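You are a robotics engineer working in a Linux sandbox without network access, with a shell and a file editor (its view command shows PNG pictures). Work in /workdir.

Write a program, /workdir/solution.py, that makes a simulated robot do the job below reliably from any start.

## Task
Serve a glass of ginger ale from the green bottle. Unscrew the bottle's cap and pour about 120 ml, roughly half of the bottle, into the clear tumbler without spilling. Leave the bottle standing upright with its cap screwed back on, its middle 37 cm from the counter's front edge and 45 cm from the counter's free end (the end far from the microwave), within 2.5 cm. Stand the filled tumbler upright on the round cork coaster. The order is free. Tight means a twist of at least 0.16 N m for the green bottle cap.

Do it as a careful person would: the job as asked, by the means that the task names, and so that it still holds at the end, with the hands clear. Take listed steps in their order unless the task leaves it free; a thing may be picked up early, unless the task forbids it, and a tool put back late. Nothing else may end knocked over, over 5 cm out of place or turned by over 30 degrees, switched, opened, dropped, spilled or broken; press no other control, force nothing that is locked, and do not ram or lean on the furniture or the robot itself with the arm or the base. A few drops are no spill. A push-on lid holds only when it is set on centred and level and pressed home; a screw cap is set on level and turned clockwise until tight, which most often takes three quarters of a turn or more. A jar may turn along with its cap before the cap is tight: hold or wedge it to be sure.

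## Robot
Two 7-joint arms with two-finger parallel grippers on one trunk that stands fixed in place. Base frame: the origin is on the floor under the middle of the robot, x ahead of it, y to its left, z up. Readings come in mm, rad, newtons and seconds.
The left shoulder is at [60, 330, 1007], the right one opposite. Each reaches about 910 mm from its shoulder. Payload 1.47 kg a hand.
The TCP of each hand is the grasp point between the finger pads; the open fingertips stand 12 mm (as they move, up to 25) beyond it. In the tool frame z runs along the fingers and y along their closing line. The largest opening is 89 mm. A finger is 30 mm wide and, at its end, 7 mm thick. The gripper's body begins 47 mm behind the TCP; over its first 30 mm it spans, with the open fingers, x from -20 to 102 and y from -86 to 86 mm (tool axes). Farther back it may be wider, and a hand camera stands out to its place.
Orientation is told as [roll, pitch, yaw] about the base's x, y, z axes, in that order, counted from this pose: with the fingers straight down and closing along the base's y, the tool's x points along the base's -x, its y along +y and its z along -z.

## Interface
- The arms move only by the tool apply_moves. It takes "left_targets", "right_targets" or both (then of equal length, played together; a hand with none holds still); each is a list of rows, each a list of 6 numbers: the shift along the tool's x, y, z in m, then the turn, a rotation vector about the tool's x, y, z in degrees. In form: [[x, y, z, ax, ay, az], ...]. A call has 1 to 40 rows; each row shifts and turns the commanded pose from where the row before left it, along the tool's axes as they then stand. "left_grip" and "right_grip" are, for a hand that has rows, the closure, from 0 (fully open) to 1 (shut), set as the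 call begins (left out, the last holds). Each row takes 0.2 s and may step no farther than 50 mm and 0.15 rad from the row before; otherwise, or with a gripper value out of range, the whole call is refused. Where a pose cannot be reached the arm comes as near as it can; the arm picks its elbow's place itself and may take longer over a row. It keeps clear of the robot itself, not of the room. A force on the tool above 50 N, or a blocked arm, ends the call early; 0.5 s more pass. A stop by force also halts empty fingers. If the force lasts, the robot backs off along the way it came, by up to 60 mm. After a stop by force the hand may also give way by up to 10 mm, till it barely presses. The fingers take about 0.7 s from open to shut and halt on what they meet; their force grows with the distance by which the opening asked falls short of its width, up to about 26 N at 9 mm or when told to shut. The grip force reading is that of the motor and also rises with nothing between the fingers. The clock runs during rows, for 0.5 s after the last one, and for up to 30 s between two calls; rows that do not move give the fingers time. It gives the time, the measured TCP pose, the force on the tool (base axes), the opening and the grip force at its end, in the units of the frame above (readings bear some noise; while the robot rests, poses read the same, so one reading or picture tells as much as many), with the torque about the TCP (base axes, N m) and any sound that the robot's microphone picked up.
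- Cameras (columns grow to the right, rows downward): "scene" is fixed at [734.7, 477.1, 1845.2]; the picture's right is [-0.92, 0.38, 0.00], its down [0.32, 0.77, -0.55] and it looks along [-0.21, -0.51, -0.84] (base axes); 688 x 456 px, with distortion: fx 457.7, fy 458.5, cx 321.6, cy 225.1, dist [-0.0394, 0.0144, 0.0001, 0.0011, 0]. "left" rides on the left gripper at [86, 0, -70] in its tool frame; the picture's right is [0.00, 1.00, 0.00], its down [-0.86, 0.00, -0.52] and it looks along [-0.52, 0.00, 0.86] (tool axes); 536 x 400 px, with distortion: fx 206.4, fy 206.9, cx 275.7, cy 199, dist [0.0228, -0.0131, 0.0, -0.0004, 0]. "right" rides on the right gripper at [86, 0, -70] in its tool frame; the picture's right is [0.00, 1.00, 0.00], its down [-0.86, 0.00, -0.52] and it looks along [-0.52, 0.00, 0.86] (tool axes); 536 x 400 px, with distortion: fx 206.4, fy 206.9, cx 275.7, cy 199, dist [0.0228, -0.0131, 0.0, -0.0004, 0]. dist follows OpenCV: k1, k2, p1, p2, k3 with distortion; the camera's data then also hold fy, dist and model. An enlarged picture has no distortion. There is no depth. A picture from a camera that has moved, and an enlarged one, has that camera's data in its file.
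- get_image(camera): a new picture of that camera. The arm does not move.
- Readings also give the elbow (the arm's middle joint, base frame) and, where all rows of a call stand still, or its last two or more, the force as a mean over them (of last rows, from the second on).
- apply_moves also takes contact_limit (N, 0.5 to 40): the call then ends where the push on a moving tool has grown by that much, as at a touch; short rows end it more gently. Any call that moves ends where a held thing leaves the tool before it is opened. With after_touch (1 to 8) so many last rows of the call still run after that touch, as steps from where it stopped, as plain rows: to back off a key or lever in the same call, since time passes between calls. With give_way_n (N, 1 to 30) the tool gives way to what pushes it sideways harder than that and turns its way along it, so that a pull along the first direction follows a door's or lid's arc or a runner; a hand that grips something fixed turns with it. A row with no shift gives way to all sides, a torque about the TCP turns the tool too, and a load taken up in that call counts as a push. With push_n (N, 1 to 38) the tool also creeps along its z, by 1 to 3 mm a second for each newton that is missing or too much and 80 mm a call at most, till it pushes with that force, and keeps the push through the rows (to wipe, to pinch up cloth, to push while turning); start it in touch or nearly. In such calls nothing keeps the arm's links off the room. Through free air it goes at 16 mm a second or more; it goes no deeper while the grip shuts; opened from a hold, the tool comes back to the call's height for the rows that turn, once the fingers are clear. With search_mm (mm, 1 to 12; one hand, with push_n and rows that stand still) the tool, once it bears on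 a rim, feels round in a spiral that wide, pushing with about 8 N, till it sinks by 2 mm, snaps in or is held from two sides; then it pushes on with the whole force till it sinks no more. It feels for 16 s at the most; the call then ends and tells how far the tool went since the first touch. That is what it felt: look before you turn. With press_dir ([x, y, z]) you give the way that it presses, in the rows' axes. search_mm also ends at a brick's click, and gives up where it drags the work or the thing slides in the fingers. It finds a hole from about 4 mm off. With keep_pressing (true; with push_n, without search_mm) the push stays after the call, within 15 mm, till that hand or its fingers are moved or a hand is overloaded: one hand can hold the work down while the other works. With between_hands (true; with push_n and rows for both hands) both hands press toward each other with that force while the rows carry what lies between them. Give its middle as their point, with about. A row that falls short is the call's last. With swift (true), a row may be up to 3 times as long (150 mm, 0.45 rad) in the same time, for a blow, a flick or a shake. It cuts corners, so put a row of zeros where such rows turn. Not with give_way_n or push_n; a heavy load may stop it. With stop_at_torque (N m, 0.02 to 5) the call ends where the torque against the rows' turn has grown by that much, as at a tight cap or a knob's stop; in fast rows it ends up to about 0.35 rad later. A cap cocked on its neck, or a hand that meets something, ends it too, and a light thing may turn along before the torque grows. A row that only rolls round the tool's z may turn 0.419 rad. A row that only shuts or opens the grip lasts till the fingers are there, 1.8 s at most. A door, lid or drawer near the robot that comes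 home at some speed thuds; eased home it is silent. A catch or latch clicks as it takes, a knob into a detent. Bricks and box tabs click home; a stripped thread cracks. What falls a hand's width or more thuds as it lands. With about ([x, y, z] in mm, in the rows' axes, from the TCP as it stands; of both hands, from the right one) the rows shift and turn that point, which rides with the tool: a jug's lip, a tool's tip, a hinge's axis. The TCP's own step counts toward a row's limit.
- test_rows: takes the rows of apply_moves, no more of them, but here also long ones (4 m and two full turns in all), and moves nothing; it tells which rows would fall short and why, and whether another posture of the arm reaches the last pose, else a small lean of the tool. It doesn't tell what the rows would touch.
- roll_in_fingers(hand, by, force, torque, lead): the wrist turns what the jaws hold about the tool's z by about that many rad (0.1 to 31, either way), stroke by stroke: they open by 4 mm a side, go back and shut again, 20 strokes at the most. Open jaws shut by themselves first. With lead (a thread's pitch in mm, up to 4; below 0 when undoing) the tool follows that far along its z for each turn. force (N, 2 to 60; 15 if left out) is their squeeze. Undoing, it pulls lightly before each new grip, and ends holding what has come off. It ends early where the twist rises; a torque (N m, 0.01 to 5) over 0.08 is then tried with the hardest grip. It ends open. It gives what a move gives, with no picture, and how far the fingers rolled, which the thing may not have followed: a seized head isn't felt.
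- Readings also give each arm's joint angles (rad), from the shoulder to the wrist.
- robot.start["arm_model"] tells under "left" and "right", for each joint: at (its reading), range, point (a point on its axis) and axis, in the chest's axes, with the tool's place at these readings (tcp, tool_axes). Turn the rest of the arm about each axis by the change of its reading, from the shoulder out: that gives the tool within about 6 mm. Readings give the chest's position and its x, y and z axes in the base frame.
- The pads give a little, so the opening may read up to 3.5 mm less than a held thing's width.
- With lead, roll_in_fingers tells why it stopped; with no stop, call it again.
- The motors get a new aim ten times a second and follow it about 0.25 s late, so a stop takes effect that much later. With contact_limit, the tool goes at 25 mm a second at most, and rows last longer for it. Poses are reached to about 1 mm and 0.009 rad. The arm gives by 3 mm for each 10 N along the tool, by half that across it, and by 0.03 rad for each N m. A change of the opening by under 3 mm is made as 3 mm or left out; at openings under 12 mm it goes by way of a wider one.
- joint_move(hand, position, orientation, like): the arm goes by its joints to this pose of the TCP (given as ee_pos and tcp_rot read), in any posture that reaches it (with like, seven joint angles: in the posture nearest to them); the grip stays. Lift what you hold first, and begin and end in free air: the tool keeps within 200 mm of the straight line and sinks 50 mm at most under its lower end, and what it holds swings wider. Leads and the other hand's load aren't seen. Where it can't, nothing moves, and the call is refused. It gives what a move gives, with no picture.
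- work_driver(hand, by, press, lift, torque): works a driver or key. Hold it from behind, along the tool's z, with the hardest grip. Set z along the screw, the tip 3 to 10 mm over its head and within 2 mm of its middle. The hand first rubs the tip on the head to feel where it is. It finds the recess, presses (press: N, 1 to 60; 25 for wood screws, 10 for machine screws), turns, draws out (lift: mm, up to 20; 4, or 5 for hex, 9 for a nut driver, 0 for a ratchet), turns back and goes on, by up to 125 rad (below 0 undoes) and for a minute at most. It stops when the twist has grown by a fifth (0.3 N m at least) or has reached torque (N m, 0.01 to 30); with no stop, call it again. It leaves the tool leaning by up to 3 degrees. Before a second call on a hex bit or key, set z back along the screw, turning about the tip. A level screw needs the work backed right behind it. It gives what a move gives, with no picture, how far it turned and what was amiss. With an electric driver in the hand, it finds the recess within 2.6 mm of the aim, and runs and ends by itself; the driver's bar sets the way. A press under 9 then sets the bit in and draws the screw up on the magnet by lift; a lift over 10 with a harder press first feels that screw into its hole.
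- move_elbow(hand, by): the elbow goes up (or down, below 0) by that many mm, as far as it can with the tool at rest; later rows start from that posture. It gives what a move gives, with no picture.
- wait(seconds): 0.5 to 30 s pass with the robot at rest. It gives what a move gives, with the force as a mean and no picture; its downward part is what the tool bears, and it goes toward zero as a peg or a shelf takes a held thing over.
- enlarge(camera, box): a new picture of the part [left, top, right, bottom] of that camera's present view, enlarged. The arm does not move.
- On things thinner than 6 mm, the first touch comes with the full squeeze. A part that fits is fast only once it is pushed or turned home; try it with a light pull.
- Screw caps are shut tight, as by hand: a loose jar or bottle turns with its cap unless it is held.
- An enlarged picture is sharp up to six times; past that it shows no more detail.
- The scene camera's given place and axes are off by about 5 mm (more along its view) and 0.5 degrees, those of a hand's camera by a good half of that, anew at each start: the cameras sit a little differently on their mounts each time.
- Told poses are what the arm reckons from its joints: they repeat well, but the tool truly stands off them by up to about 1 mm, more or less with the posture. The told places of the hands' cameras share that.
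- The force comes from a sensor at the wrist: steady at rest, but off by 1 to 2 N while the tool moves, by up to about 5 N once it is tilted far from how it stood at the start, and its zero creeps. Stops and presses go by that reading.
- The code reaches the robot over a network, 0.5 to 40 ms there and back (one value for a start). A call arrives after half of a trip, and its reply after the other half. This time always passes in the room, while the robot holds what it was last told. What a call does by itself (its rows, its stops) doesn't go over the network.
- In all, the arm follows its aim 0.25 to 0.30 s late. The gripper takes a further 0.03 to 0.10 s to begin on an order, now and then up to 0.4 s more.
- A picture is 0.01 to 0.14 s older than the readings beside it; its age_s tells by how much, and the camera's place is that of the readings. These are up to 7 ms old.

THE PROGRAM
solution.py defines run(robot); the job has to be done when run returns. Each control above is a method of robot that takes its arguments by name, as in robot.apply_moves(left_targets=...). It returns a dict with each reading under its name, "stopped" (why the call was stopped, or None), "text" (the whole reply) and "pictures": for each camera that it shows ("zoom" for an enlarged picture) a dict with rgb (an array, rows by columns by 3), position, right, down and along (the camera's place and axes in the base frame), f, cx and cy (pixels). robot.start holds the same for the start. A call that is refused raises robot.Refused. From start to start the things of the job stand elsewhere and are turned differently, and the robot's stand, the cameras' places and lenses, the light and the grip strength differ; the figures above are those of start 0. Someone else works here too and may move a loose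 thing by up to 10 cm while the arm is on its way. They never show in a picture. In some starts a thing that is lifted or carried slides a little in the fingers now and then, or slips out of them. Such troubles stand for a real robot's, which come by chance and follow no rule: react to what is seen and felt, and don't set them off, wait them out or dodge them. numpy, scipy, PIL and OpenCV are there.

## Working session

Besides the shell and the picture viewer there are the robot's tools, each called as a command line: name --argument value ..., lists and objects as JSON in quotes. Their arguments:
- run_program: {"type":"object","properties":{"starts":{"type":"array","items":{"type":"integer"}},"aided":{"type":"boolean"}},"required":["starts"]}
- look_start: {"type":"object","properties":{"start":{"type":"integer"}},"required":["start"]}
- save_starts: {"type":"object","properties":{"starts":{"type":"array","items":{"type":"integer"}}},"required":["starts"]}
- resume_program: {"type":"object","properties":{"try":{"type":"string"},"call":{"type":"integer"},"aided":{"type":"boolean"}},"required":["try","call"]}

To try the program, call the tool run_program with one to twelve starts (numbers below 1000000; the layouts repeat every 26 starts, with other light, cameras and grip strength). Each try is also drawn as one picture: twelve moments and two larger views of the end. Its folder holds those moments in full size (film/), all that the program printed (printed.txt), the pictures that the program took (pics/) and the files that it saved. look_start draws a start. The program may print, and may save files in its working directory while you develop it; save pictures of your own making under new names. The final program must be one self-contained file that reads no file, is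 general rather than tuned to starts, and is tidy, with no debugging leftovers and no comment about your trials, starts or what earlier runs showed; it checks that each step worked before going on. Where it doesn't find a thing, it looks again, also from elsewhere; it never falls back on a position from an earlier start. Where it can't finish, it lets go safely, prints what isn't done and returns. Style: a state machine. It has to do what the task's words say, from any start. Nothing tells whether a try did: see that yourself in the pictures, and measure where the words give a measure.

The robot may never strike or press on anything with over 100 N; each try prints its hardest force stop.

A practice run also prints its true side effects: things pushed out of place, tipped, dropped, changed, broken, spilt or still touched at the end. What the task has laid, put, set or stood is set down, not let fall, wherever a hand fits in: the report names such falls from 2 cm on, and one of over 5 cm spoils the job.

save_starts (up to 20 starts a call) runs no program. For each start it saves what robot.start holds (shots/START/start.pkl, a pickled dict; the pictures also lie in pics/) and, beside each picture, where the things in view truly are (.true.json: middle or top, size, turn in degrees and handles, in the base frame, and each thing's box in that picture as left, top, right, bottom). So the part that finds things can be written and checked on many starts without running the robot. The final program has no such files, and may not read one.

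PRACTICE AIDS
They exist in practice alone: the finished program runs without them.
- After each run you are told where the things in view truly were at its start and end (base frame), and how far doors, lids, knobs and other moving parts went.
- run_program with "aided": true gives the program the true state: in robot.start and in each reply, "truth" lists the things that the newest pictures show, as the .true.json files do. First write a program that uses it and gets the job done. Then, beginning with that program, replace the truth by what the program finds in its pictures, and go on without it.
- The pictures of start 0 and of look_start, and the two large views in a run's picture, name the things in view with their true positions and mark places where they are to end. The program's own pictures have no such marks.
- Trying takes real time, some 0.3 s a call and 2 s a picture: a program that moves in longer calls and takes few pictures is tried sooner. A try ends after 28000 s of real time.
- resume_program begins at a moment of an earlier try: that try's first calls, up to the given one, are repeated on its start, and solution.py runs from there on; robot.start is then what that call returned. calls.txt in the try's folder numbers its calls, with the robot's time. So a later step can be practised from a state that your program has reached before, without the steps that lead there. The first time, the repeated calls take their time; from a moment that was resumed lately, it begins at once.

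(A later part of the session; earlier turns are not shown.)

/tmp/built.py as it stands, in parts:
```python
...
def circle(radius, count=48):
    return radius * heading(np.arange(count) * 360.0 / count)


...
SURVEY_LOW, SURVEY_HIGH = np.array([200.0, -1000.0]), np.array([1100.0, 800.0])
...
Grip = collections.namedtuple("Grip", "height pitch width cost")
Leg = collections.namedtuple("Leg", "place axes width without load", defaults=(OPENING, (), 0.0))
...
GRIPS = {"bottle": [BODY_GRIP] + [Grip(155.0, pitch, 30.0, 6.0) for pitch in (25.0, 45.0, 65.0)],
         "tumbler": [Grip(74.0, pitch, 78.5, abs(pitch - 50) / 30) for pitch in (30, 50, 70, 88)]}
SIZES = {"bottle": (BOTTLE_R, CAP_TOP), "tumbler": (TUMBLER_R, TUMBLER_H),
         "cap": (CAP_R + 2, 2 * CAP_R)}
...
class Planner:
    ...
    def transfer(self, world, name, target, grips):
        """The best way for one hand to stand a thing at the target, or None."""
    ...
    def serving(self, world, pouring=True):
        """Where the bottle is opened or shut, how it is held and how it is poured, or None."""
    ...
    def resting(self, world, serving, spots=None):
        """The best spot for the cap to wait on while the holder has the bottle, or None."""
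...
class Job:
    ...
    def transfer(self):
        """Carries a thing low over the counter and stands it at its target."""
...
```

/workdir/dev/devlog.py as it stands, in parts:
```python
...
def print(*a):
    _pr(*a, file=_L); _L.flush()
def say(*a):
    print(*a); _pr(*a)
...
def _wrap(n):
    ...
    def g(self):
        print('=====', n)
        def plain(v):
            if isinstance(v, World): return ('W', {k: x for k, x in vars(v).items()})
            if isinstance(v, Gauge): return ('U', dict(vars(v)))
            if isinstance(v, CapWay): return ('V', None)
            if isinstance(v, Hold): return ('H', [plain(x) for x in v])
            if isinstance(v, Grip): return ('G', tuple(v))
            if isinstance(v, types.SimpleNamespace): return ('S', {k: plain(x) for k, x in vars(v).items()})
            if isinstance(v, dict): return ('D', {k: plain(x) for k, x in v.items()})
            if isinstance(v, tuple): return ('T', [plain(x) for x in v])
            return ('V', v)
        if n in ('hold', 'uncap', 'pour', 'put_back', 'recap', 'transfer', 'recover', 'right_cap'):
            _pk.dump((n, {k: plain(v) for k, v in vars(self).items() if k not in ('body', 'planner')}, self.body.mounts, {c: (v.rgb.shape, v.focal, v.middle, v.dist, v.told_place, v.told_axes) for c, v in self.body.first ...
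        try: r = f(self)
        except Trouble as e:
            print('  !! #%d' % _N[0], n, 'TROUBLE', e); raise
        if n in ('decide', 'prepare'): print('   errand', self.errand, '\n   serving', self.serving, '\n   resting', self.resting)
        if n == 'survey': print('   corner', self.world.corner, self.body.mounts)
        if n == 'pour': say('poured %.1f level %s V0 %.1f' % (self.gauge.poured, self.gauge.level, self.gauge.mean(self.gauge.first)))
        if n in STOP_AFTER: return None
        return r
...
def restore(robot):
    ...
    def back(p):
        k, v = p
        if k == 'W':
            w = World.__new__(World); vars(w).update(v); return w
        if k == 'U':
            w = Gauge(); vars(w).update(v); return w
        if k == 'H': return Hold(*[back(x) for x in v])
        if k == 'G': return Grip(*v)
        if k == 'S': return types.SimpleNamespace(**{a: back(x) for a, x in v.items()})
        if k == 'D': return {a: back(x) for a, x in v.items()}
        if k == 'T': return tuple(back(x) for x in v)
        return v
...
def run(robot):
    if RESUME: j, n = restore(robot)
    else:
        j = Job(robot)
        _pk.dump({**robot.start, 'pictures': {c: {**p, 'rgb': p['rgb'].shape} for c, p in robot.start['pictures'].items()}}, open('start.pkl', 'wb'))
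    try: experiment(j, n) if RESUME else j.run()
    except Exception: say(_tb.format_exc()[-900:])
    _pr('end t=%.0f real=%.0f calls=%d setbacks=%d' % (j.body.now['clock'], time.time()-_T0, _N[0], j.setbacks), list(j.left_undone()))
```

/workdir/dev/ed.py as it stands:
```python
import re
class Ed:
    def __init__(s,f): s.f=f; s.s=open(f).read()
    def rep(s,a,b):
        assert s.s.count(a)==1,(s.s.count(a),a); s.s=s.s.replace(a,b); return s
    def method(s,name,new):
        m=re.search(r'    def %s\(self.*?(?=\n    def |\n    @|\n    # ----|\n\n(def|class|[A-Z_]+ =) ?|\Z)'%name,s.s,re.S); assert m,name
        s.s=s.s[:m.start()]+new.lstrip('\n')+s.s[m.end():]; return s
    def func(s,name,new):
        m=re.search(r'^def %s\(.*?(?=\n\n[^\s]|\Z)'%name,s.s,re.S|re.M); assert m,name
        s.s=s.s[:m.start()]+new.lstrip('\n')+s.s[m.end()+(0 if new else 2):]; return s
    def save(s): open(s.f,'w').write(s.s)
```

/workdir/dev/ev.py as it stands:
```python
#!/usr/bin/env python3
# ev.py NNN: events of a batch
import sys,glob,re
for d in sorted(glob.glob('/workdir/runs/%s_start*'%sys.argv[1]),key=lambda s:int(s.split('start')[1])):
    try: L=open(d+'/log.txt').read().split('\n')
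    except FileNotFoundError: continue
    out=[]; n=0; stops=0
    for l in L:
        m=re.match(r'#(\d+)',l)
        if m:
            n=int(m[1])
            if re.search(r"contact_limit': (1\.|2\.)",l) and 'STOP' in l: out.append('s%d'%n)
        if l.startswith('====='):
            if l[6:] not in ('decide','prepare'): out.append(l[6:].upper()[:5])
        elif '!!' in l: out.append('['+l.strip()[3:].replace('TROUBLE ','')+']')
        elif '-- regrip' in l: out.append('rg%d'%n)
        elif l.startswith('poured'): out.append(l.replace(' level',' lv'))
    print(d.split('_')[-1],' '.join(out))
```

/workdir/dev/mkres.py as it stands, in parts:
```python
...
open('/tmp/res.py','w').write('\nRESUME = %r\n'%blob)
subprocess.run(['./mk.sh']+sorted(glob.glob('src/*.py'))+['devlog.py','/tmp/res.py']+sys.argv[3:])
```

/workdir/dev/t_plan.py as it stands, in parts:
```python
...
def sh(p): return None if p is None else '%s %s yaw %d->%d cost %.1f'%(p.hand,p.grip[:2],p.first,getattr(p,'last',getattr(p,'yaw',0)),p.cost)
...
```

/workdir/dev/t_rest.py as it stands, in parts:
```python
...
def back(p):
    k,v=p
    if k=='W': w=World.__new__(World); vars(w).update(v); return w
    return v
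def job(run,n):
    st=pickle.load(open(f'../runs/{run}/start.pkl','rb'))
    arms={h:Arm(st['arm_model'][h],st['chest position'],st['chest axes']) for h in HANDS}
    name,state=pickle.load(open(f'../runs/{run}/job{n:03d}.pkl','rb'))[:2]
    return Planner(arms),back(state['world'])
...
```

run_program --starts '[40,47,42,55,62,59,61,67,56,57,58,60]' --aided true

```text
start 40: the program ran to its end; ended at 129 s after 73 calls; force stops 0; side effects: none; picture: runs/021_start40/film.png
truly, at the start (base frame, mm): green bottle middle [729.0, -221.0, 999.0], turned -73.0 degrees; tumbler middle [597.0, -29.0, 971.0], turned -50.0 degrees; counter top top [735.0, 120.0, 925.0], turned 0.0 degrees; coaster middle [524.0, 162.0, 928.0], turned 24.0 degrees
truly, at the end (base frame, mm): green bottle middle [490.0, 31.0, 999.0], turned -72.0 degrees; tumbler middle [524.0, 161.0, 977.0], turned -36.0 degrees; counter top top [735.0, 120.0, 925.0], turned 0.0 degrees; coaster middle [524.0, 162.0, 928.0], turned 24.0 degrees; green bottle cap middle [490.0, 31.0, 1070.0], turned -72.0 degrees; soup can lid middle [550.0, 854.0, 1027.0], turned -10.0 degrees
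truly, parts that move: top counter drawer slides from 0 (shut) to 400 (open) mm: 0 at the start, 0 to 0 on the way, 0 at the end; second counter drawer slides from 0 (shut) to 400 (open) mm: 0 at the start, 0 to 0 on the way, 0 at the end; soup can ring pull turns from 0 (shut) to 90 (open) degrees: -0 at the start, -0 to -0 on the way, -0 at the end
ution.py", line 2205, in run
    try: experiment(j, n) if RESUME else j.run()
                                         ~~~~~^^
  File "solution.py", line 1418, in run
    state = state()
  File "solution.py", line 2162, in g
    _pk.dump((n, {k: plain(v) for k, v in vars(self).items() if k not in ('body', 'planner')}, self.body.mounts, {c: (v.rgb.shape, v.focal, v.middle, v.dist, v.told_place, v.told_axes) for c, v in self.body.first_views.items()}, self.body.first_poses), open('job%03d.pkl' % _N[0], 'wb'))
    ~~~~~~~~^^^^^^^^^^^^^^^^^^^^^^^^^^^^^^^^^^^^^^^^^^^^^^^^^^^^^^^^^^^^^^^^^^^^^^^^^^^^^^^^^^^^^^^^^^^^^^^^^^^^^^^^^^^^^^^^^^^^^^^^^^^^^^^^^^^^^^^^^^^^^^^^^^^^^^^^^^^^^^^^^^^^^^^^^^^^^^^^^^^^^^^^^^^^^^^^^^^^^^^^^^^^^^^^^^^^^^^^^^^^^^^^^^^^^^^^^^^^^^^^^^^^^^^^^^^^^^^^^^^^^^^^^^^^^^^^^^^
_pickle.PicklingError: Can't pickle <class '<run_path>.Leg'>: import of module '<run_path>' failed

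end t=129 real=446 calls=73 setbacks=0 ['the pour (0 ml are in the tumbler)', 'the bottle is not at its place']

start 47: the program ran to its end; ended at 109 s after 63 calls; force stops 0; side effects: none; picture: runs/021_start47/film.png
truly, at the start (base frame, mm): green bottle middle [651.0, 67.0, 999.0], turned -3.0 degrees; tumbler middle [478.0, -116.0, 971.0], turned 119.0 degrees; counter top top [735.0, 120.0, 925.0], turned 0.0 degrees; coaster middle [594.0, 491.0, 928.0], turned -81.0 degrees
truly, at the end (base frame, mm): green bottle middle [490.0, 60.0, 999.0], turned -10.0 degrees; tumbler middle [540.0, 189.0, 971.0], turned 119.0 degrees; counter top top [735.0, 120.0, 925.0], turned 0.0 degrees; coaster middle [594.0, 491.0, 928.0], turned -81.0 degrees; green bottle cap middle [490.0, 60.0, 1070.0], turned -10.0 degrees; soup can lid middle [550.0, 854.0, 1027.0], turned -10.0 degrees
truly, parts that move: top counter drawer slides from 0 (shut) to 400 (open) mm: 0 at the start, 0 to 0 on the way, 0 at the end
ution.py", line 2205, in run
    try: experiment(j, n) if RESUME else j.run()
                                         ~~~~~^^
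  File "solution.py", line 1418, in run
    state = state()
  File "solution.py", line 2162, in g
    _pk.dump((n, {k: plain(v) for k, v in vars(self).items() if k not in ('body', 'planner')}, self.body.mounts, {c: (v.rgb.shape, v.focal, v.middle, v.dist, v.told_place, v.told_axes) for c, v in self.body.first_views.items()}, self.body.first_poses), open('job%03d.pkl' % _N[0], 'wb'))
    ~~~~~~~~^^^^^^^^^^^^^^^^^^^^^^^^^^^^^^^^^^^^^^^^^^^^^^^^^^^^^^^^^^^^^^^^^^^^^^^^^^^^^^^^^^^^^^^^^^^^^^^^^^^^^^^^^^^^^^^^^^^^^^^^^^^^^^^^^^^^^^^^^^^^^^^^^^^^^^^^^^^^^^^^^^^^^^^^^^^^^^^^^^^^^^^^^^^^^^^^^^^^^^^^^^^^^^^^^^^^^^^^^^^^^^^^^^^^^^^^^^^^^^^^^^^^^^^^^^^^^^^^^^^^^^^^^^^^^^^^^^^
_pickle.PicklingError: Can't pickle <class '<run_path>.Leg'>: import of module '<run_path>' failed

end t=109 real=335 calls=63 setbacks=0 ['the pour (0 ml are in the tumbler)', 'the bottle is not at its place', 'the tumbler is not on the coaster']

start 42: the program ran to its end; ended at 147 s after 71 calls; force stops 0; side effects: none; picture: runs/021_start42/film.png
truly, at the start (base frame, mm): green bottle middle [897.0, -240.0, 999.0], turned -35.0 degrees; tumbler middle [559.0, -178.0, 971.0], turned -104.0 degrees; counter top top [735.0, 120.0, 925.0], turned 0.0 degrees; coaster middle [801.0, 101.0, 928.0], turned 24.0 degrees
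truly, at the end (base frame, mm): green bottle middle [521.0, 154.0, 999.0], turned 21.0 degrees; tumbler middle [802.0, 99.0, 977.0], turned -105.0 degrees; counter top top [735.0, 120.0, 925.0], turned 0.0 degrees; coaster middle [801.0, 101.0, 928.0], turned 24.0 degrees; green bottle cap middle [521.0, 154.0, 1070.0], turned 21.0 degrees; soup can lid middle [550.0, 854.0, 1027.0], turned -10.0 degrees
truly, parts that move: top counter drawer slides from 0 (shut) to 400 (open) mm: 0 at the start, 0 to 0 on the way, 0 at the end
ution.py", line 2205, in run
    try: experiment(j, n) if RESUME else j.run()
                                         ~~~~~^^
  File "solution.py", line 1418, in run
    state = state()
  File "solution.py", line 2162, in g
    _pk.dump((n, {k: plain(v) for k, v in vars(self).items() if k not in ('body', 'planner')}, self.body.mounts, {c: (v.rgb.shape, v.focal, v.middle, v.dist, v.told_place, v.told_axes) for c, v in self.body.first_views.items()}, self.body.first_poses), open('job%03d.pkl' % _N[0], 'wb'))
    ~~~~~~~~^^^^^^^^^^^^^^^^^^^^^^^^^^^^^^^^^^^^^^^^^^^^^^^^^^^^^^^^^^^^^^^^^^^^^^^^^^^^^^^^^^^^^^^^^^^^^^^^^^^^^^^^^^^^^^^^^^^^^^^^^^^^^^^^^^^^^^^^^^^^^^^^^^^^^^^^^^^^^^^^^^^^^^^^^^^^^^^^^^^^^^^^^^^^^^^^^^^^^^^^^^^^^^^^^^^^^^^^^^^^^^^^^^^^^^^^^^^^^^^^^^^^^^^^^^^^^^^^^^^^^^^^^^^^^^^^^^^
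_pickle.PicklingError: Can't pickle <class '<run_path>.Leg'>: import of module '<run_path>' failed

end t=147 real=489 calls=71 setbacks=0 ['the pour (0 ml are in the tumbler)', 'the bottle is not at its place']

start 55: the program ran to its end; ended at 88 s after 36 calls; force stops 0; side effects: none; picture: runs/021_start55/film.png
truly, at the start (base frame, mm): green bottle middle [815.0, -49.0, 999.0], turned 84.0 degrees; tumbler middle [698.0, 22.0, 971.0], turned 124.0 degrees; counter top top [685.0, 370.0, 925.0], turned 0.0 degrees; coaster middle [413.0, 54.0, 928.0], turned 38.0 degrees
truly, at the end (base frame, mm): green bottle middle [520.0, 92.0, 999.0], turned 106.0 degrees; tumbler middle [698.0, 22.0, 971.0], turned 124.0 degrees; counter top top [685.0, 370.0, 925.0], turned 0.0 degrees; coaster middle [413.0, 54.0, 928.0], turned 38.0 degrees; green bottle cap middle [520.0, 92.0, 1070.0], turned 106.0 degrees
ution.py", line 2205, in run
    try: experiment(j, n) if RESUME else j.run()
                                         ~~~~~^^
  File "solution.py", line 1418, in run
    state = state()
  File "solution.py", line 2162, in g
    _pk.dump((n, {k: plain(v) for k, v in vars(self).items() if k not in ('body', 'planner')}, self.body.mounts, {c: (v.rgb.shape, v.focal, v.middle, v.dist, v.told_place, v.told_axes) for c, v in self.body.first_views.items()}, self.body.first_poses), open('job%03d.pkl' % _N[0], 'wb'))
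    ~~~~~~~~^^^^^^^^^^^^^^^^^^^^^^^^^^^^^^^^^^^^^^^^^^^^^^^^^^^^^^^^^^^^^^^^^^^^^^^^^^^^^^^^^^^^^^^^^^^^^^^^^^^^^^^^^^^^^^^^^^^^^^^^^^^^^^^^^^^^^^^^^^^^^^^^^^^^^^^^^^^^^^^^^^^^^^^^^^^^^^^^^^^^^^^^^^^^^^^^^^^^^^^^^^^^^^^^^^^^^^^^^^^^^^^^^^^^^^^^^^^^^^^^^^^^^^^^^^^^^^^^^^^^^^^^^^^^^^^^^^^
_pickle.PicklingError: Can't pickle <class '<run_path>.Leg'>: import of module '<run_path>' failed

end t=88 real=282 calls=36 setbacks=0 ['the pour (0 ml are in the tumbler)', 'the bottle is not at its place', 'the tumbler is not on the coaster']

start 62: the program ran to its end; ended at 138 s after 72 calls; force stops 0; side effects: none; picture: runs/021_start62/film.png
truly, at the start (base frame, mm): green bottle middle [629.0, -288.0, 999.0], turned 142.0 degrees; tumbler middle [373.0, -148.0, 971.0], turned 62.0 degrees; counter top top [685.0, 120.0, 925.0], turned 0.0 degrees; coaster middle [559.0, 141.0, 928.0], turned 60.0 degrees; green bottle cap middle [629.0, -288.0, 1070.0], turned 142.0 degrees
truly, at the end (base frame, mm): green bottle middle [463.0, 64.0, 999.0], turned 169.0 degrees; tumbler middle [558.0, 140.0, 977.0], turned 68.0 degrees; counter top top [685.0, 120.0, 925.0], turned 0.0 degrees; coaster middle [559.0, 141.0, 928.0], turned 60.0 degrees; green bottle cap middle [463.0, 64.0, 1070.0], turned 169.0 degrees; soup can lid middle [500.0, 854.0, 1027.0], turned -10.0 degrees; soup can middle [500.0, 854.0, 976.0], turned -10.0 degrees; top counter drawer middle [553.0, -220.0, 773.0], slid to 0.0 (shut 0.0, open 400.0)
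truly, parts that move: top counter drawer slides from 0 (shut) to 400 (open) mm: 0 at the start, 0 to 0 on the way, 0 at the end; second counter drawer slides from 0 (shut) to 400 (open) mm: 0 at the start, 0 to 0 on the way, 0 at the end
ution.py", line 2205, in run
    try: experiment(j, n) if RESUME else j.run()
                                         ~~~~~^^
  File "solution.py", line 1418, in run
    state = state()
  File "solution.py", line 2162, in g
    _pk.dump((n, {k: plain(v) for k, v in vars(self).items() if k not in ('body', 'planner')}, self.body.mounts, {c: (v.rgb.shape, v.focal, v.middle, v.dist, v.told_place, v.told_axes) for c, v in self.body.first_views.items()}, self.body.first_poses), open('job%03d.pkl' % _N[0], 'wb'))
    ~~~~~~~~^^^^^^^^^^^^^^^^^^^^^^^^^^^^^^^^^^^^^^^^^^^^^^^^^^^^^^^^^^^^^^^^^^^^^^^^^^^^^^^^^^^^^^^^^^^^^^^^^^^^^^^^^^^^^^^^^^^^^^^^^^^^^^^^^^^^^^^^^^^^^^^^^^^^^^^^^^^^^^^^^^^^^^^^^^^^^^^^^^^^^^^^^^^^^^^^^^^^^^^^^^^^^^^^^^^^^^^^^^^^^^^^^^^^^^^^^^^^^^^^^^^^^^^^^^^^^^^^^^^^^^^^^^^^^^^^^^^
_pickle.PicklingError: Can't pickle <class '<run_path>.Leg'>: import of module '<run_path>' failed

end t=138 real=463 calls=72 setbacks=0 ['the pour (0 ml are in the tumbler)', 'the bottle is not at its place']

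start 59: the program ran to its end; ended at 128 s after 73 calls; force stops 0; side effects: none; picture: runs/021_start59/film.png
truly, at the start (base frame, mm): green bottle middle [671.0, -59.0, 999.0], turned 52.0 degrees; tumbler middle [441.0, -198.0, 971.0], turned -77.0 degrees; counter top top [685.0, 70.0, 925.0], turned 0.0 degrees; coaster middle [453.0, 173.0, 928.0], turned 143.0 degrees; green bottle cap middle [671.0, -59.0, 1070.0], turned 52.0 degrees
truly, at the end (base frame, mm): green bottle middle [460.0, 30.0, 999.0], turned 55.0 degrees; tumbler middle [454.0, 172.0, 977.0], turned -75.0 degrees; counter top top [685.0, 70.0, 925.0], turned 0.0 degrees; coaster middle [453.0, 173.0, 928.0], turned 143.0 degrees; green bottle cap middle [460.0, 30.0, 1070.0], turned 55.0 degrees; soup can lid middle [500.0, 804.0, 1027.0], turned -10.0 degrees; soup can middle [500.0, 804.0, 976.0], turned -10.0 degrees
ution.py", line 2205, in run
    try: experiment(j, n) if RESUME else j.run()
                                         ~~~~~^^
  File "solution.py", line 1418, in run
    state = state()
  File "solution.py", line 2162, in g
    _pk.dump((n, {k: plain(v) for k, v in vars(self).items() if k not in ('body', 'planner')}, self.body.mounts, {c: (v.rgb.shape, v.focal, v.middle, v.dist, v.told_place, v.told_axes) for c, v in self.body.first_views.items()}, self.body.first_poses), open('job%03d.pkl' % _N[0], 'wb'))
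    ~~~~~~~~^^^^^^^^^^^^^^^^^^^^^^^^^^^^^^^^^^^^^^^^^^^^^^^^^^^^^^^^^^^^^^^^^^^^^^^^^^^^^^^^^^^^^^^^^^^^^^^^^^^^^^^^^^^^^^^^^^^^^^^^^^^^^^^^^^^^^^^^^^^^^^^^^^^^^^^^^^^^^^^^^^^^^^^^^^^^^^^^^^^^^^^^^^^^^^^^^^^^^^^^^^^^^^^^^^^^^^^^^^^^^^^^^^^^^^^^^^^^^^^^^^^^^^^^^^^^^^^^^^^^^^^^^^^^^^^^^^^
_pickle.PicklingError: Can't pickle <class '<run_path>.Leg'>: import of module '<run_path>' failed

end t=128 real=386 calls=73 setbacks=0 ['the pour (0 ml are in the tumbler)', 'the bottle is not at its place']

start 61: the program ran to its end; ended at 127 s after 72 calls; force stops 0; side effects: none; picture: runs/021_start61/film.png
truly, at the start (base frame, mm): green bottle middle [780.0, -115.0, 999.0], turned 47.0 degrees; tumbler middle [468.0, -92.0, 971.0], turned 154.0 degrees; counter top top [735.0, 120.0, 925.0], turned 0.0 degrees; coaster middle [552.0, 142.0, 928.0], turned -106.0 degrees
truly, at the end (base frame, mm): green bottle middle [490.0, 32.0, 999.0], turned 56.0 degrees; tumbler middle [551.0, 143.0, 977.0], turned 149.0 degrees; counter top top [735.0, 120.0, 925.0], turned 0.0 degrees; coaster middle [552.0, 142.0, 928.0], turned -106.0 degrees; green bottle cap middle [490.0, 32.0, 1070.0], turned 56.0 degrees; soup can lid middle [550.0, 854.0, 1027.0], turned -10.0 degrees
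truly, parts that move: top counter drawer slides from 0 (shut) to 400 (open) mm: 0 at the start, 0 to 0 on the way, 0 at the end
ution.py", line 2205, in run
    try: experiment(j, n) if RESUME else j.run()
                                         ~~~~~^^
  File "solution.py", line 1418, in run
    state = state()
  File "solution.py", line 2162, in g
    _pk.dump((n, {k: plain(v) for k, v in vars(self).items() if k not in ('body', 'planner')}, self.body.mounts, {c: (v.rgb.shape, v.focal, v.middle, v.dist, v.told_place, v.told_axes) for c, v in self.body.first_views.items()}, self.body.first_poses), open('job%03d.pkl' % _N[0], 'wb'))
    ~~~~~~~~^^^^^^^^^^^^^^^^^^^^^^^^^^^^^^^^^^^^^^^^^^^^^^^^^^^^^^^^^^^^^^^^^^^^^^^^^^^^^^^^^^^^^^^^^^^^^^^^^^^^^^^^^^^^^^^^^^^^^^^^^^^^^^^^^^^^^^^^^^^^^^^^^^^^^^^^^^^^^^^^^^^^^^^^^^^^^^^^^^^^^^^^^^^^^^^^^^^^^^^^^^^^^^^^^^^^^^^^^^^^^^^^^^^^^^^^^^^^^^^^^^^^^^^^^^^^^^^^^^^^^^^^^^^^^^^^^^^
_pickle.PicklingError: Can't pickle <class '<run_path>.Leg'>: import of module '<run_path>' failed

end t=127 real=426 calls=72 setbacks=0 ['the pour (0 ml are in the tumbler)', 'the bottle is not at its place']

start 67: the program ran to its end; ended at 139 s after 72 calls; force stops 0; side effects: none; picture: runs/021_start67/film.png
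truly, at the start (base frame, mm): green bottle middle [756.0, -174.0, 999.0], turned -104.0 degrees; tumbler middle [624.0, -145.0, 971.0], turned -14.0 degrees; counter top top [685.0, -30.0, 925.0], turned 0.0 degrees; coaster middle [476.0, 158.0, 928.0], turned 0.0 degrees
truly, at the end (base frame, mm): green bottle middle [461.0, 35.0, 999.0], turned -89.0 degrees; tumbler middle [476.0, 158.0, 977.0], turned -27.0 degrees; counter top top [685.0, -30.0, 925.0], turned 0.0 degrees; coaster middle [476.0, 158.0, 928.0], turned -1.0 degrees; green bottle cap middle [461.0, 35.0, 1070.0], turned -89.0 degrees; soup can lid middle [500.0, 704.0, 1027.0], turned -10.0 degrees; soup can middle [500.0, 704.0, 976.0], turned -10.0 degrees; sugar jar cap middle [526.0, 831.0, 1032.0], turned 8.0 degrees; sugar jar middle [526.0, 831.0, 981.0], turned 8.0 degrees
ution.py", line 2205, in run
    try: experiment(j, n) if RESUME else j.run()
                                         ~~~~~^^
  File "solution.py", line 1418, in run
    state = state()
  File "solution.py", line 2162, in g
    _pk.dump((n, {k: plain(v) for k, v in vars(self).items() if k not in ('body', 'planner')}, self.body.mounts, {c: (v.rgb.shape, v.focal, v.middle, v.dist, v.told_place, v.told_axes) for c, v in self.body.first_views.items()}, self.body.first_poses), open('job%03d.pkl' % _N[0], 'wb'))
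    ~~~~~~~~^^^^^^^^^^^^^^^^^^^^^^^^^^^^^^^^^^^^^^^^^^^^^^^^^^^^^^^^^^^^^^^^^^^^^^^^^^^^^^^^^^^^^^^^^^^^^^^^^^^^^^^^^^^^^^^^^^^^^^^^^^^^^^^^^^^^^^^^^^^^^^^^^^^^^^^^^^^^^^^^^^^^^^^^^^^^^^^^^^^^^^^^^^^^^^^^^^^^^^^^^^^^^^^^^^^^^^^^^^^^^^^^^^^^^^^^^^^^^^^^^^^^^^^^^^^^^^^^^^^^^^^^^^^^^^^^^^^
_pickle.PicklingError: Can't pickle <class '<run_path>.Leg'>: import of module '<run_path>' failed

end t=139 real=423 calls=72 setbacks=0 ['the pour (0 ml are in the tumbler)', 'the bottle is not at its place']

start 56: the program ran to its end; ended at 137 s after 74 calls; force stops 0; side effects: none; picture: runs/021_start56/film.png
truly, at the start (base frame, mm): green bottle middle [707.0, -15.0, 999.0], turned 28.0 degrees; tumbler middle [462.0, -91.0, 971.0], turned 77.0 degrees; counter top top [735.0, 70.0, 925.0], turned 0.0 degrees; coaster middle [758.0, 186.0, 928.0], turned 60.0 degrees
truly, at the end (base frame, mm): green bottle middle [520.0, 211.0, 999.0], turned 24.0 degrees; tumbler middle [759.0, 184.0, 977.0], turned 82.0 degrees; counter top top [735.0, 70.0, 925.0], turned 0.0 degrees; coaster middle [758.0, 186.0, 928.0], turned 60.0 degrees; green bottle cap middle [520.0, 211.0, 1070.0], turned 24.0 degrees; soup can ring pull middle [549.0, 796.0, 1029.0], turned to -0.0 degrees (shut 0.0, open 90.0); soup can lid middle [550.0, 804.0, 1027.0], turned -10.0 degrees; soup can middle [550.0, 804.0, 976.0], turned -10.0 degrees
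truly, parts that move: top counter drawer slides from 0 (shut) to 400 (open) mm: 0 at the start, 0 to 0 on the way, 0 at the end; second counter drawer slides from 0 (shut) to 400 (open) mm: 0 at the start, 0 to 0 on the way, 0 at the end; soup can ring pull turns from 0 (shut) to 90 (open) degrees: -0 at the start, -0 to -0 on the way, -0 at the end
ution.py", line 2205, in run
    try: experiment(j, n) if RESUME else j.run()
                                         ~~~~~^^
  File "solution.py", line 1418, in run
    state = state()
  File "solution.py", line 2162, in g
    _pk.dump((n, {k: plain(v) for k, v in vars(self).items() if k not in ('body', 'planner')}, self.body.mounts, {c: (v.rgb.shape, v.focal, v.middle, v.dist, v.told_place, v.told_axes) for c, v in self.body.first_views.items()}, self.body.first_poses), open('job%03d.pkl' % _N[0], 'wb'))
    ~~~~~~~~^^^^^^^^^^^^^^^^^^^^^^^^^^^^^^^^^^^^^^^^^^^^^^^^^^^^^^^^^^^^^^^^^^^^^^^^^^^^^^^^^^^^^^^^^^^^^^^^^^^^^^^^^^^^^^^^^^^^^^^^^^^^^^^^^^^^^^^^^^^^^^^^^^^^^^^^^^^^^^^^^^^^^^^^^^^^^^^^^^^^^^^^^^^^^^^^^^^^^^^^^^^^^^^^^^^^^^^^^^^^^^^^^^^^^^^^^^^^^^^^^^^^^^^^^^^^^^^^^^^^^^^^^^^^^^^^^^^
_pickle.PicklingError: Can't pickle <class '<run_path>.Leg'>: import of module '<run_path>' failed

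end t=137 real=465 calls=74 setbacks=0 ['the pour (0 ml are in the tumbler)', 'the bottle is not at its place']

start 57: the program ran to its end; ended at 145 s after 72 calls; force stops 0; side effects: none; picture: runs/021_start57/film.png
truly, at the start (base frame, mm): green bottle middle [903.0, -285.0, 999.0], turned 148.0 degrees; tumbler middle [601.0, -78.0, 971.0], turned 114.0 degrees; counter top top [685.0, -30.0, 925.0], turned 0.0 degrees; coaster middle [524.0, 177.0, 928.0], turned 1.0 degrees
truly, at the end (base frame, mm): green bottle middle [461.0, 63.0, 999.0], turned -156.0 degrees; tumbler middle [524.0, 176.0, 977.0], turned 102.0 degrees; counter top top [685.0, -30.0, 925.0], turned 0.0 degrees; coaster middle [524.0, 177.0, 928.0], turned 1.0 degrees; green bottle cap middle [461.0, 63.0, 1070.0], turned -156.0 degrees; soup can lid middle [500.0, 704.0, 1027.0], turned -10.0 degrees; soup can middle [500.0, 704.0, 976.0], turned -10.0 degrees; sugar jar cap middle [526.0, 831.0, 1032.0], turned 8.0 degrees; sugar jar middle [526.0, 831.0, 981.0], turned 8.0 degrees
ution.py", line 2205, in run
    try: experiment(j, n) if RESUME else j.run()
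                                         ~~~~~^^
  File "solution.py", line 1418, in run
    state = state()
  File "solution.py", line 2162, in g
    _pk.dump((n, {k: plain(v) for k, v in vars(self).items() if k not in ('body', 'planner')}, self.body.mounts, {c: (v.rgb.shape, v.focal, v.middle, v.dist, v.told_place, v.told_axes) for c, v in self.body.first_views.items()}, self.body.first_poses), open('job%03d.pkl' % _N[0], 'wb'))
    ~~~~~~~~^^^^^^^^^^^^^^^^^^^^^^^^^^^^^^^^^^^^^^^^^^^^^^^^^^^^^^^^^^^^^^^^^^^^^^^^^^^^^^^^^^^^^^^^^^^^^^^^^^^^^^^^^^^^^^^^^^^^^^^^^^^^^^^^^^^^^^^^^^^^^^^^^^^^^^^^^^^^^^^^^^^^^^^^^^^^^^^^^^^^^^^^^^^^^^^^^^^^^^^^^^^^^^^^^^^^^^^^^^^^^^^^^^^^^^^^^^^^^^^^^^^^^^^^^^^^^^^^^^^^^^^^^^^^^^^^^^^
_pickle.PicklingError: Can't pickle <class '<run_path>.Leg'>: import of module '<run_path>' failed

end t=145 real=484 calls=72 setbacks=0 ['the pour (0 ml are in the tumbler)', 'the bottle is not at its place']

start 58: the program ran to its end; ended at 470 s after 87 calls; force stops 0; side effects: none; picture: runs/021_start58/film.png
truly, at the start (base frame, mm): green bottle middle [684.0, -417.0, 999.0], turned -129.0 degrees; tumbler middle [538.0, -206.0, 971.0], turned 46.0 degrees; counter top top [735.0, 120.0, 925.0], turned 0.0 degrees; coaster middle [440.0, -31.0, 928.0], turned -160.0 degrees
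truly, at the end (base frame, mm): green bottle middle [684.0, -417.0, 999.0], turned -129.0 degrees; tumbler middle [611.0, 116.0, 971.0], turned 45.0 degrees; counter top top [735.0, 120.0, 925.0], turned 0.0 degrees; coaster middle [440.0, -31.0, 928.0], turned -160.0 degrees; pill bottle cap middle [900.0, 146.0, 1044.0], turned 0.0 degrees; pill bottle middle [900.0, 146.0, 986.0], turned 0.0 degrees; green bottle cap middle [684.0, -417.0, 1070.0], turned -129.0 degrees
truly, parts that move: top counter drawer slides from 0 (shut) to 400 (open) mm: 0 at the start, 0 to 0 on the way, 0 at the end
end t=89 real=1472 calls=87 setbacks=15 ['the pour (0 ml are in the tumbler)', 'the bottle is not at its place', 'the tumbler is not on the coaster']

start 60: the program ran to its end; ended at 120 s after 67 calls; force stops 0; side effects: none; picture: runs/021_start60/film.png
truly, at the start (base frame, mm): green bottle middle [697.0, -233.0, 999.0], turned 129.0 degrees; tumbler middle [659.0, -7.0, 971.0], turned -21.0 degrees; counter top top [735.0, 70.0, 925.0], turned 0.0 degrees; coaster middle [504.0, -36.0, 928.0], turned 78.0 degrees; green bottle cap middle [697.0, -233.0, 1070.0], turned 129.0 degrees
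truly, at the end (base frame, mm): green bottle middle [490.0, 61.0, 999.0], turned 131.0 degrees; tumbler middle [612.0, 118.0, 971.0], turned -12.0 degrees; counter top top [735.0, 70.0, 925.0], turned 0.0 degrees; coaster middle [504.0, -36.0, 928.0], turned 78.0 degrees; green bottle cap middle [490.0, 61.0, 1070.0], turned 131.0 degrees; soup can lid middle [550.0, 804.0, 1027.0], turned -10.0 degrees; soup can middle [550.0, 804.0, 976.0], turned -10.0 degrees; pill bottle cap middle [900.0, 14.0, 1044.0], turned 0.0 degrees
truly, parts that move: top counter drawer slides from 0 (shut) to 400 (open) mm: 0 at the start, 0 to 0 on the way, 0 at the end; second counter drawer slides from 0 (shut) to 400 (open) mm: 0 at the start, 0 to 0 on the way, 0 at the end
ution.py", line 2205, in run
    try: experiment(j, n) if RESUME else j.run()
                                         ~~~~~^^
  File "solution.py", line 1418, in run
    state = state()
  File "solution.py", line 2162, in g
    _pk.dump((n, {k: plain(v) for k, v in vars(self).items() if k not in ('body', 'planner')}, self.body.mounts, {c: (v.rgb.shape, v.focal, v.middle, v.dist, v.told_place, v.told_axes) for c, v in self.body.first_views.items()}, self.body.first_poses), open('job%03d.pkl' % _N[0], 'wb'))
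    ~~~~~~~~^^^^^^^^^^^^^^^^^^^^^^^^^^^^^^^^^^^^^^^^^^^^^^^^^^^^^^^^^^^^^^^^^^^^^^^^^^^^^^^^^^^^^^^^^^^^^^^^^^^^^^^^^^^^^^^^^^^^^^^^^^^^^^^^^^^^^^^^^^^^^^^^^^^^^^^^^^^^^^^^^^^^^^^^^^^^^^^^^^^^^^^^^^^^^^^^^^^^^^^^^^^^^^^^^^^^^^^^^^^^^^^^^^^^^^^^^^^^^^^^^^^^^^^^^^^^^^^^^^^^^^^^^^^^^^^^^^^
_pickle.PicklingError: Can't pickle <class '<run_path>.Leg'>: import of module '<run_path>' failed

end t=120 real=437 calls=67 setbacks=0 ['the pour (0 ml are in the tumbler)', 'the bottle is not at its place', 'the tumbler is not on the coaster']
```

```bash
cd /workdir/dev; python3 - <<'E'
from ed import Ed
Ed('devlog.py').rep("""            if isinstance(v, Grip): return ('G', tuple(v))
""","""            if isinstance(v, Grip): return ('G', tuple(v))
            if isinstance(v, Leg): return ('L', tuple(v))
            if isinstance(v, list): return ('Q', [plain(x) for x in v])
""").rep("""        if k == 'G': return Grip(*v)
""","""        if k == 'G': return Grip(*v)
        if k == 'L': return Leg(*v)
        if k == 'Q': return [back(x) for x in v]
""").rep("say(_tb.format_exc()[-900:])","print(_tb.format_exc()); say(_tb.format_exc()[-200:])").rep("'\\n   resting', self.resting)","'\\n   resting', self.resting and (self.resting.spot, self.resting.way[1].place, self.resting.cost))").save()
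E
./ev.py 021 | grep start58 | cut -c1-300; cat /tmp/d2.txt | awk '/\[[a-z]|!!!!/'; wc -l /tmp/d2.txt; cat > t_58.py <<'E'
from t_rest import *
from t_plan import sh
P,w=job('021_start58',int(sorted(glob.glob('../runs/021_start58/job*'))[-1][-7:-4])); print(w.feet,w.corner)
sv=P.serving(w); print(sh(sv),sv.station)
im=np.clip(w.to_clutter*2,0,255).astype(np.uint8); im=cv2.cvtColor(im,cv2.COLOR_GRAY2BGR)
for k,f in w.feet.items(): c=((f[:2]-SURVEY_LOW)/3).astype(int); cv2.circle(im,(int(c[1]),int(c[0])),int((50 if k=='coaster' else SIZES[k][0])/3),(0,0,255))
cv2.imwrite('../my/a.png',cv2.resize(im,None,fx=2,fy=2))
t=time.time(); print(sh(P.transfer(w,'bottle',sv.station,GRIPS['bottle'])),time.time()-t)
E
python3 t_58.py
```

```text
start58 SURVE TRANS [#17 transfer the tumbler has moved by 27 mm] RECOV TRANS [#48 prepare there is no way to fetch the bottle] RECOV [#51 prepare there is no way to fetch the bottle] RECOV [#54 prepare there is no way to fetch the bottle] RECOV [#57 prepare there is no way to fetch the bottle] RECO
3 5 Tl1 *b[961, -245] [there is no way to fetch the bottle] [there is no way to fetch the bottle] [there is no way to fetch the bottle] !!!! {'bottle': [961.0, -245.0, 925.0], 'tumbler': [523.0, 178.0, 931.0], 'coaster': [525.0, 177.0, 925.0]} 90s
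47 /tmp/d2.txt
{'bottle': array([ 683.17, -415.73,  926.35]), 'coaster': array([440.53, -26.16, 926.35]), 'tumbler': array([609.7 , 119.51, 926.  ])} [ 384.   -544.    926.35]
right (61.0, 5.0) yaw 82->84 cost 11.6 [490.  60. 926.]
None 3.9236555099487305
```

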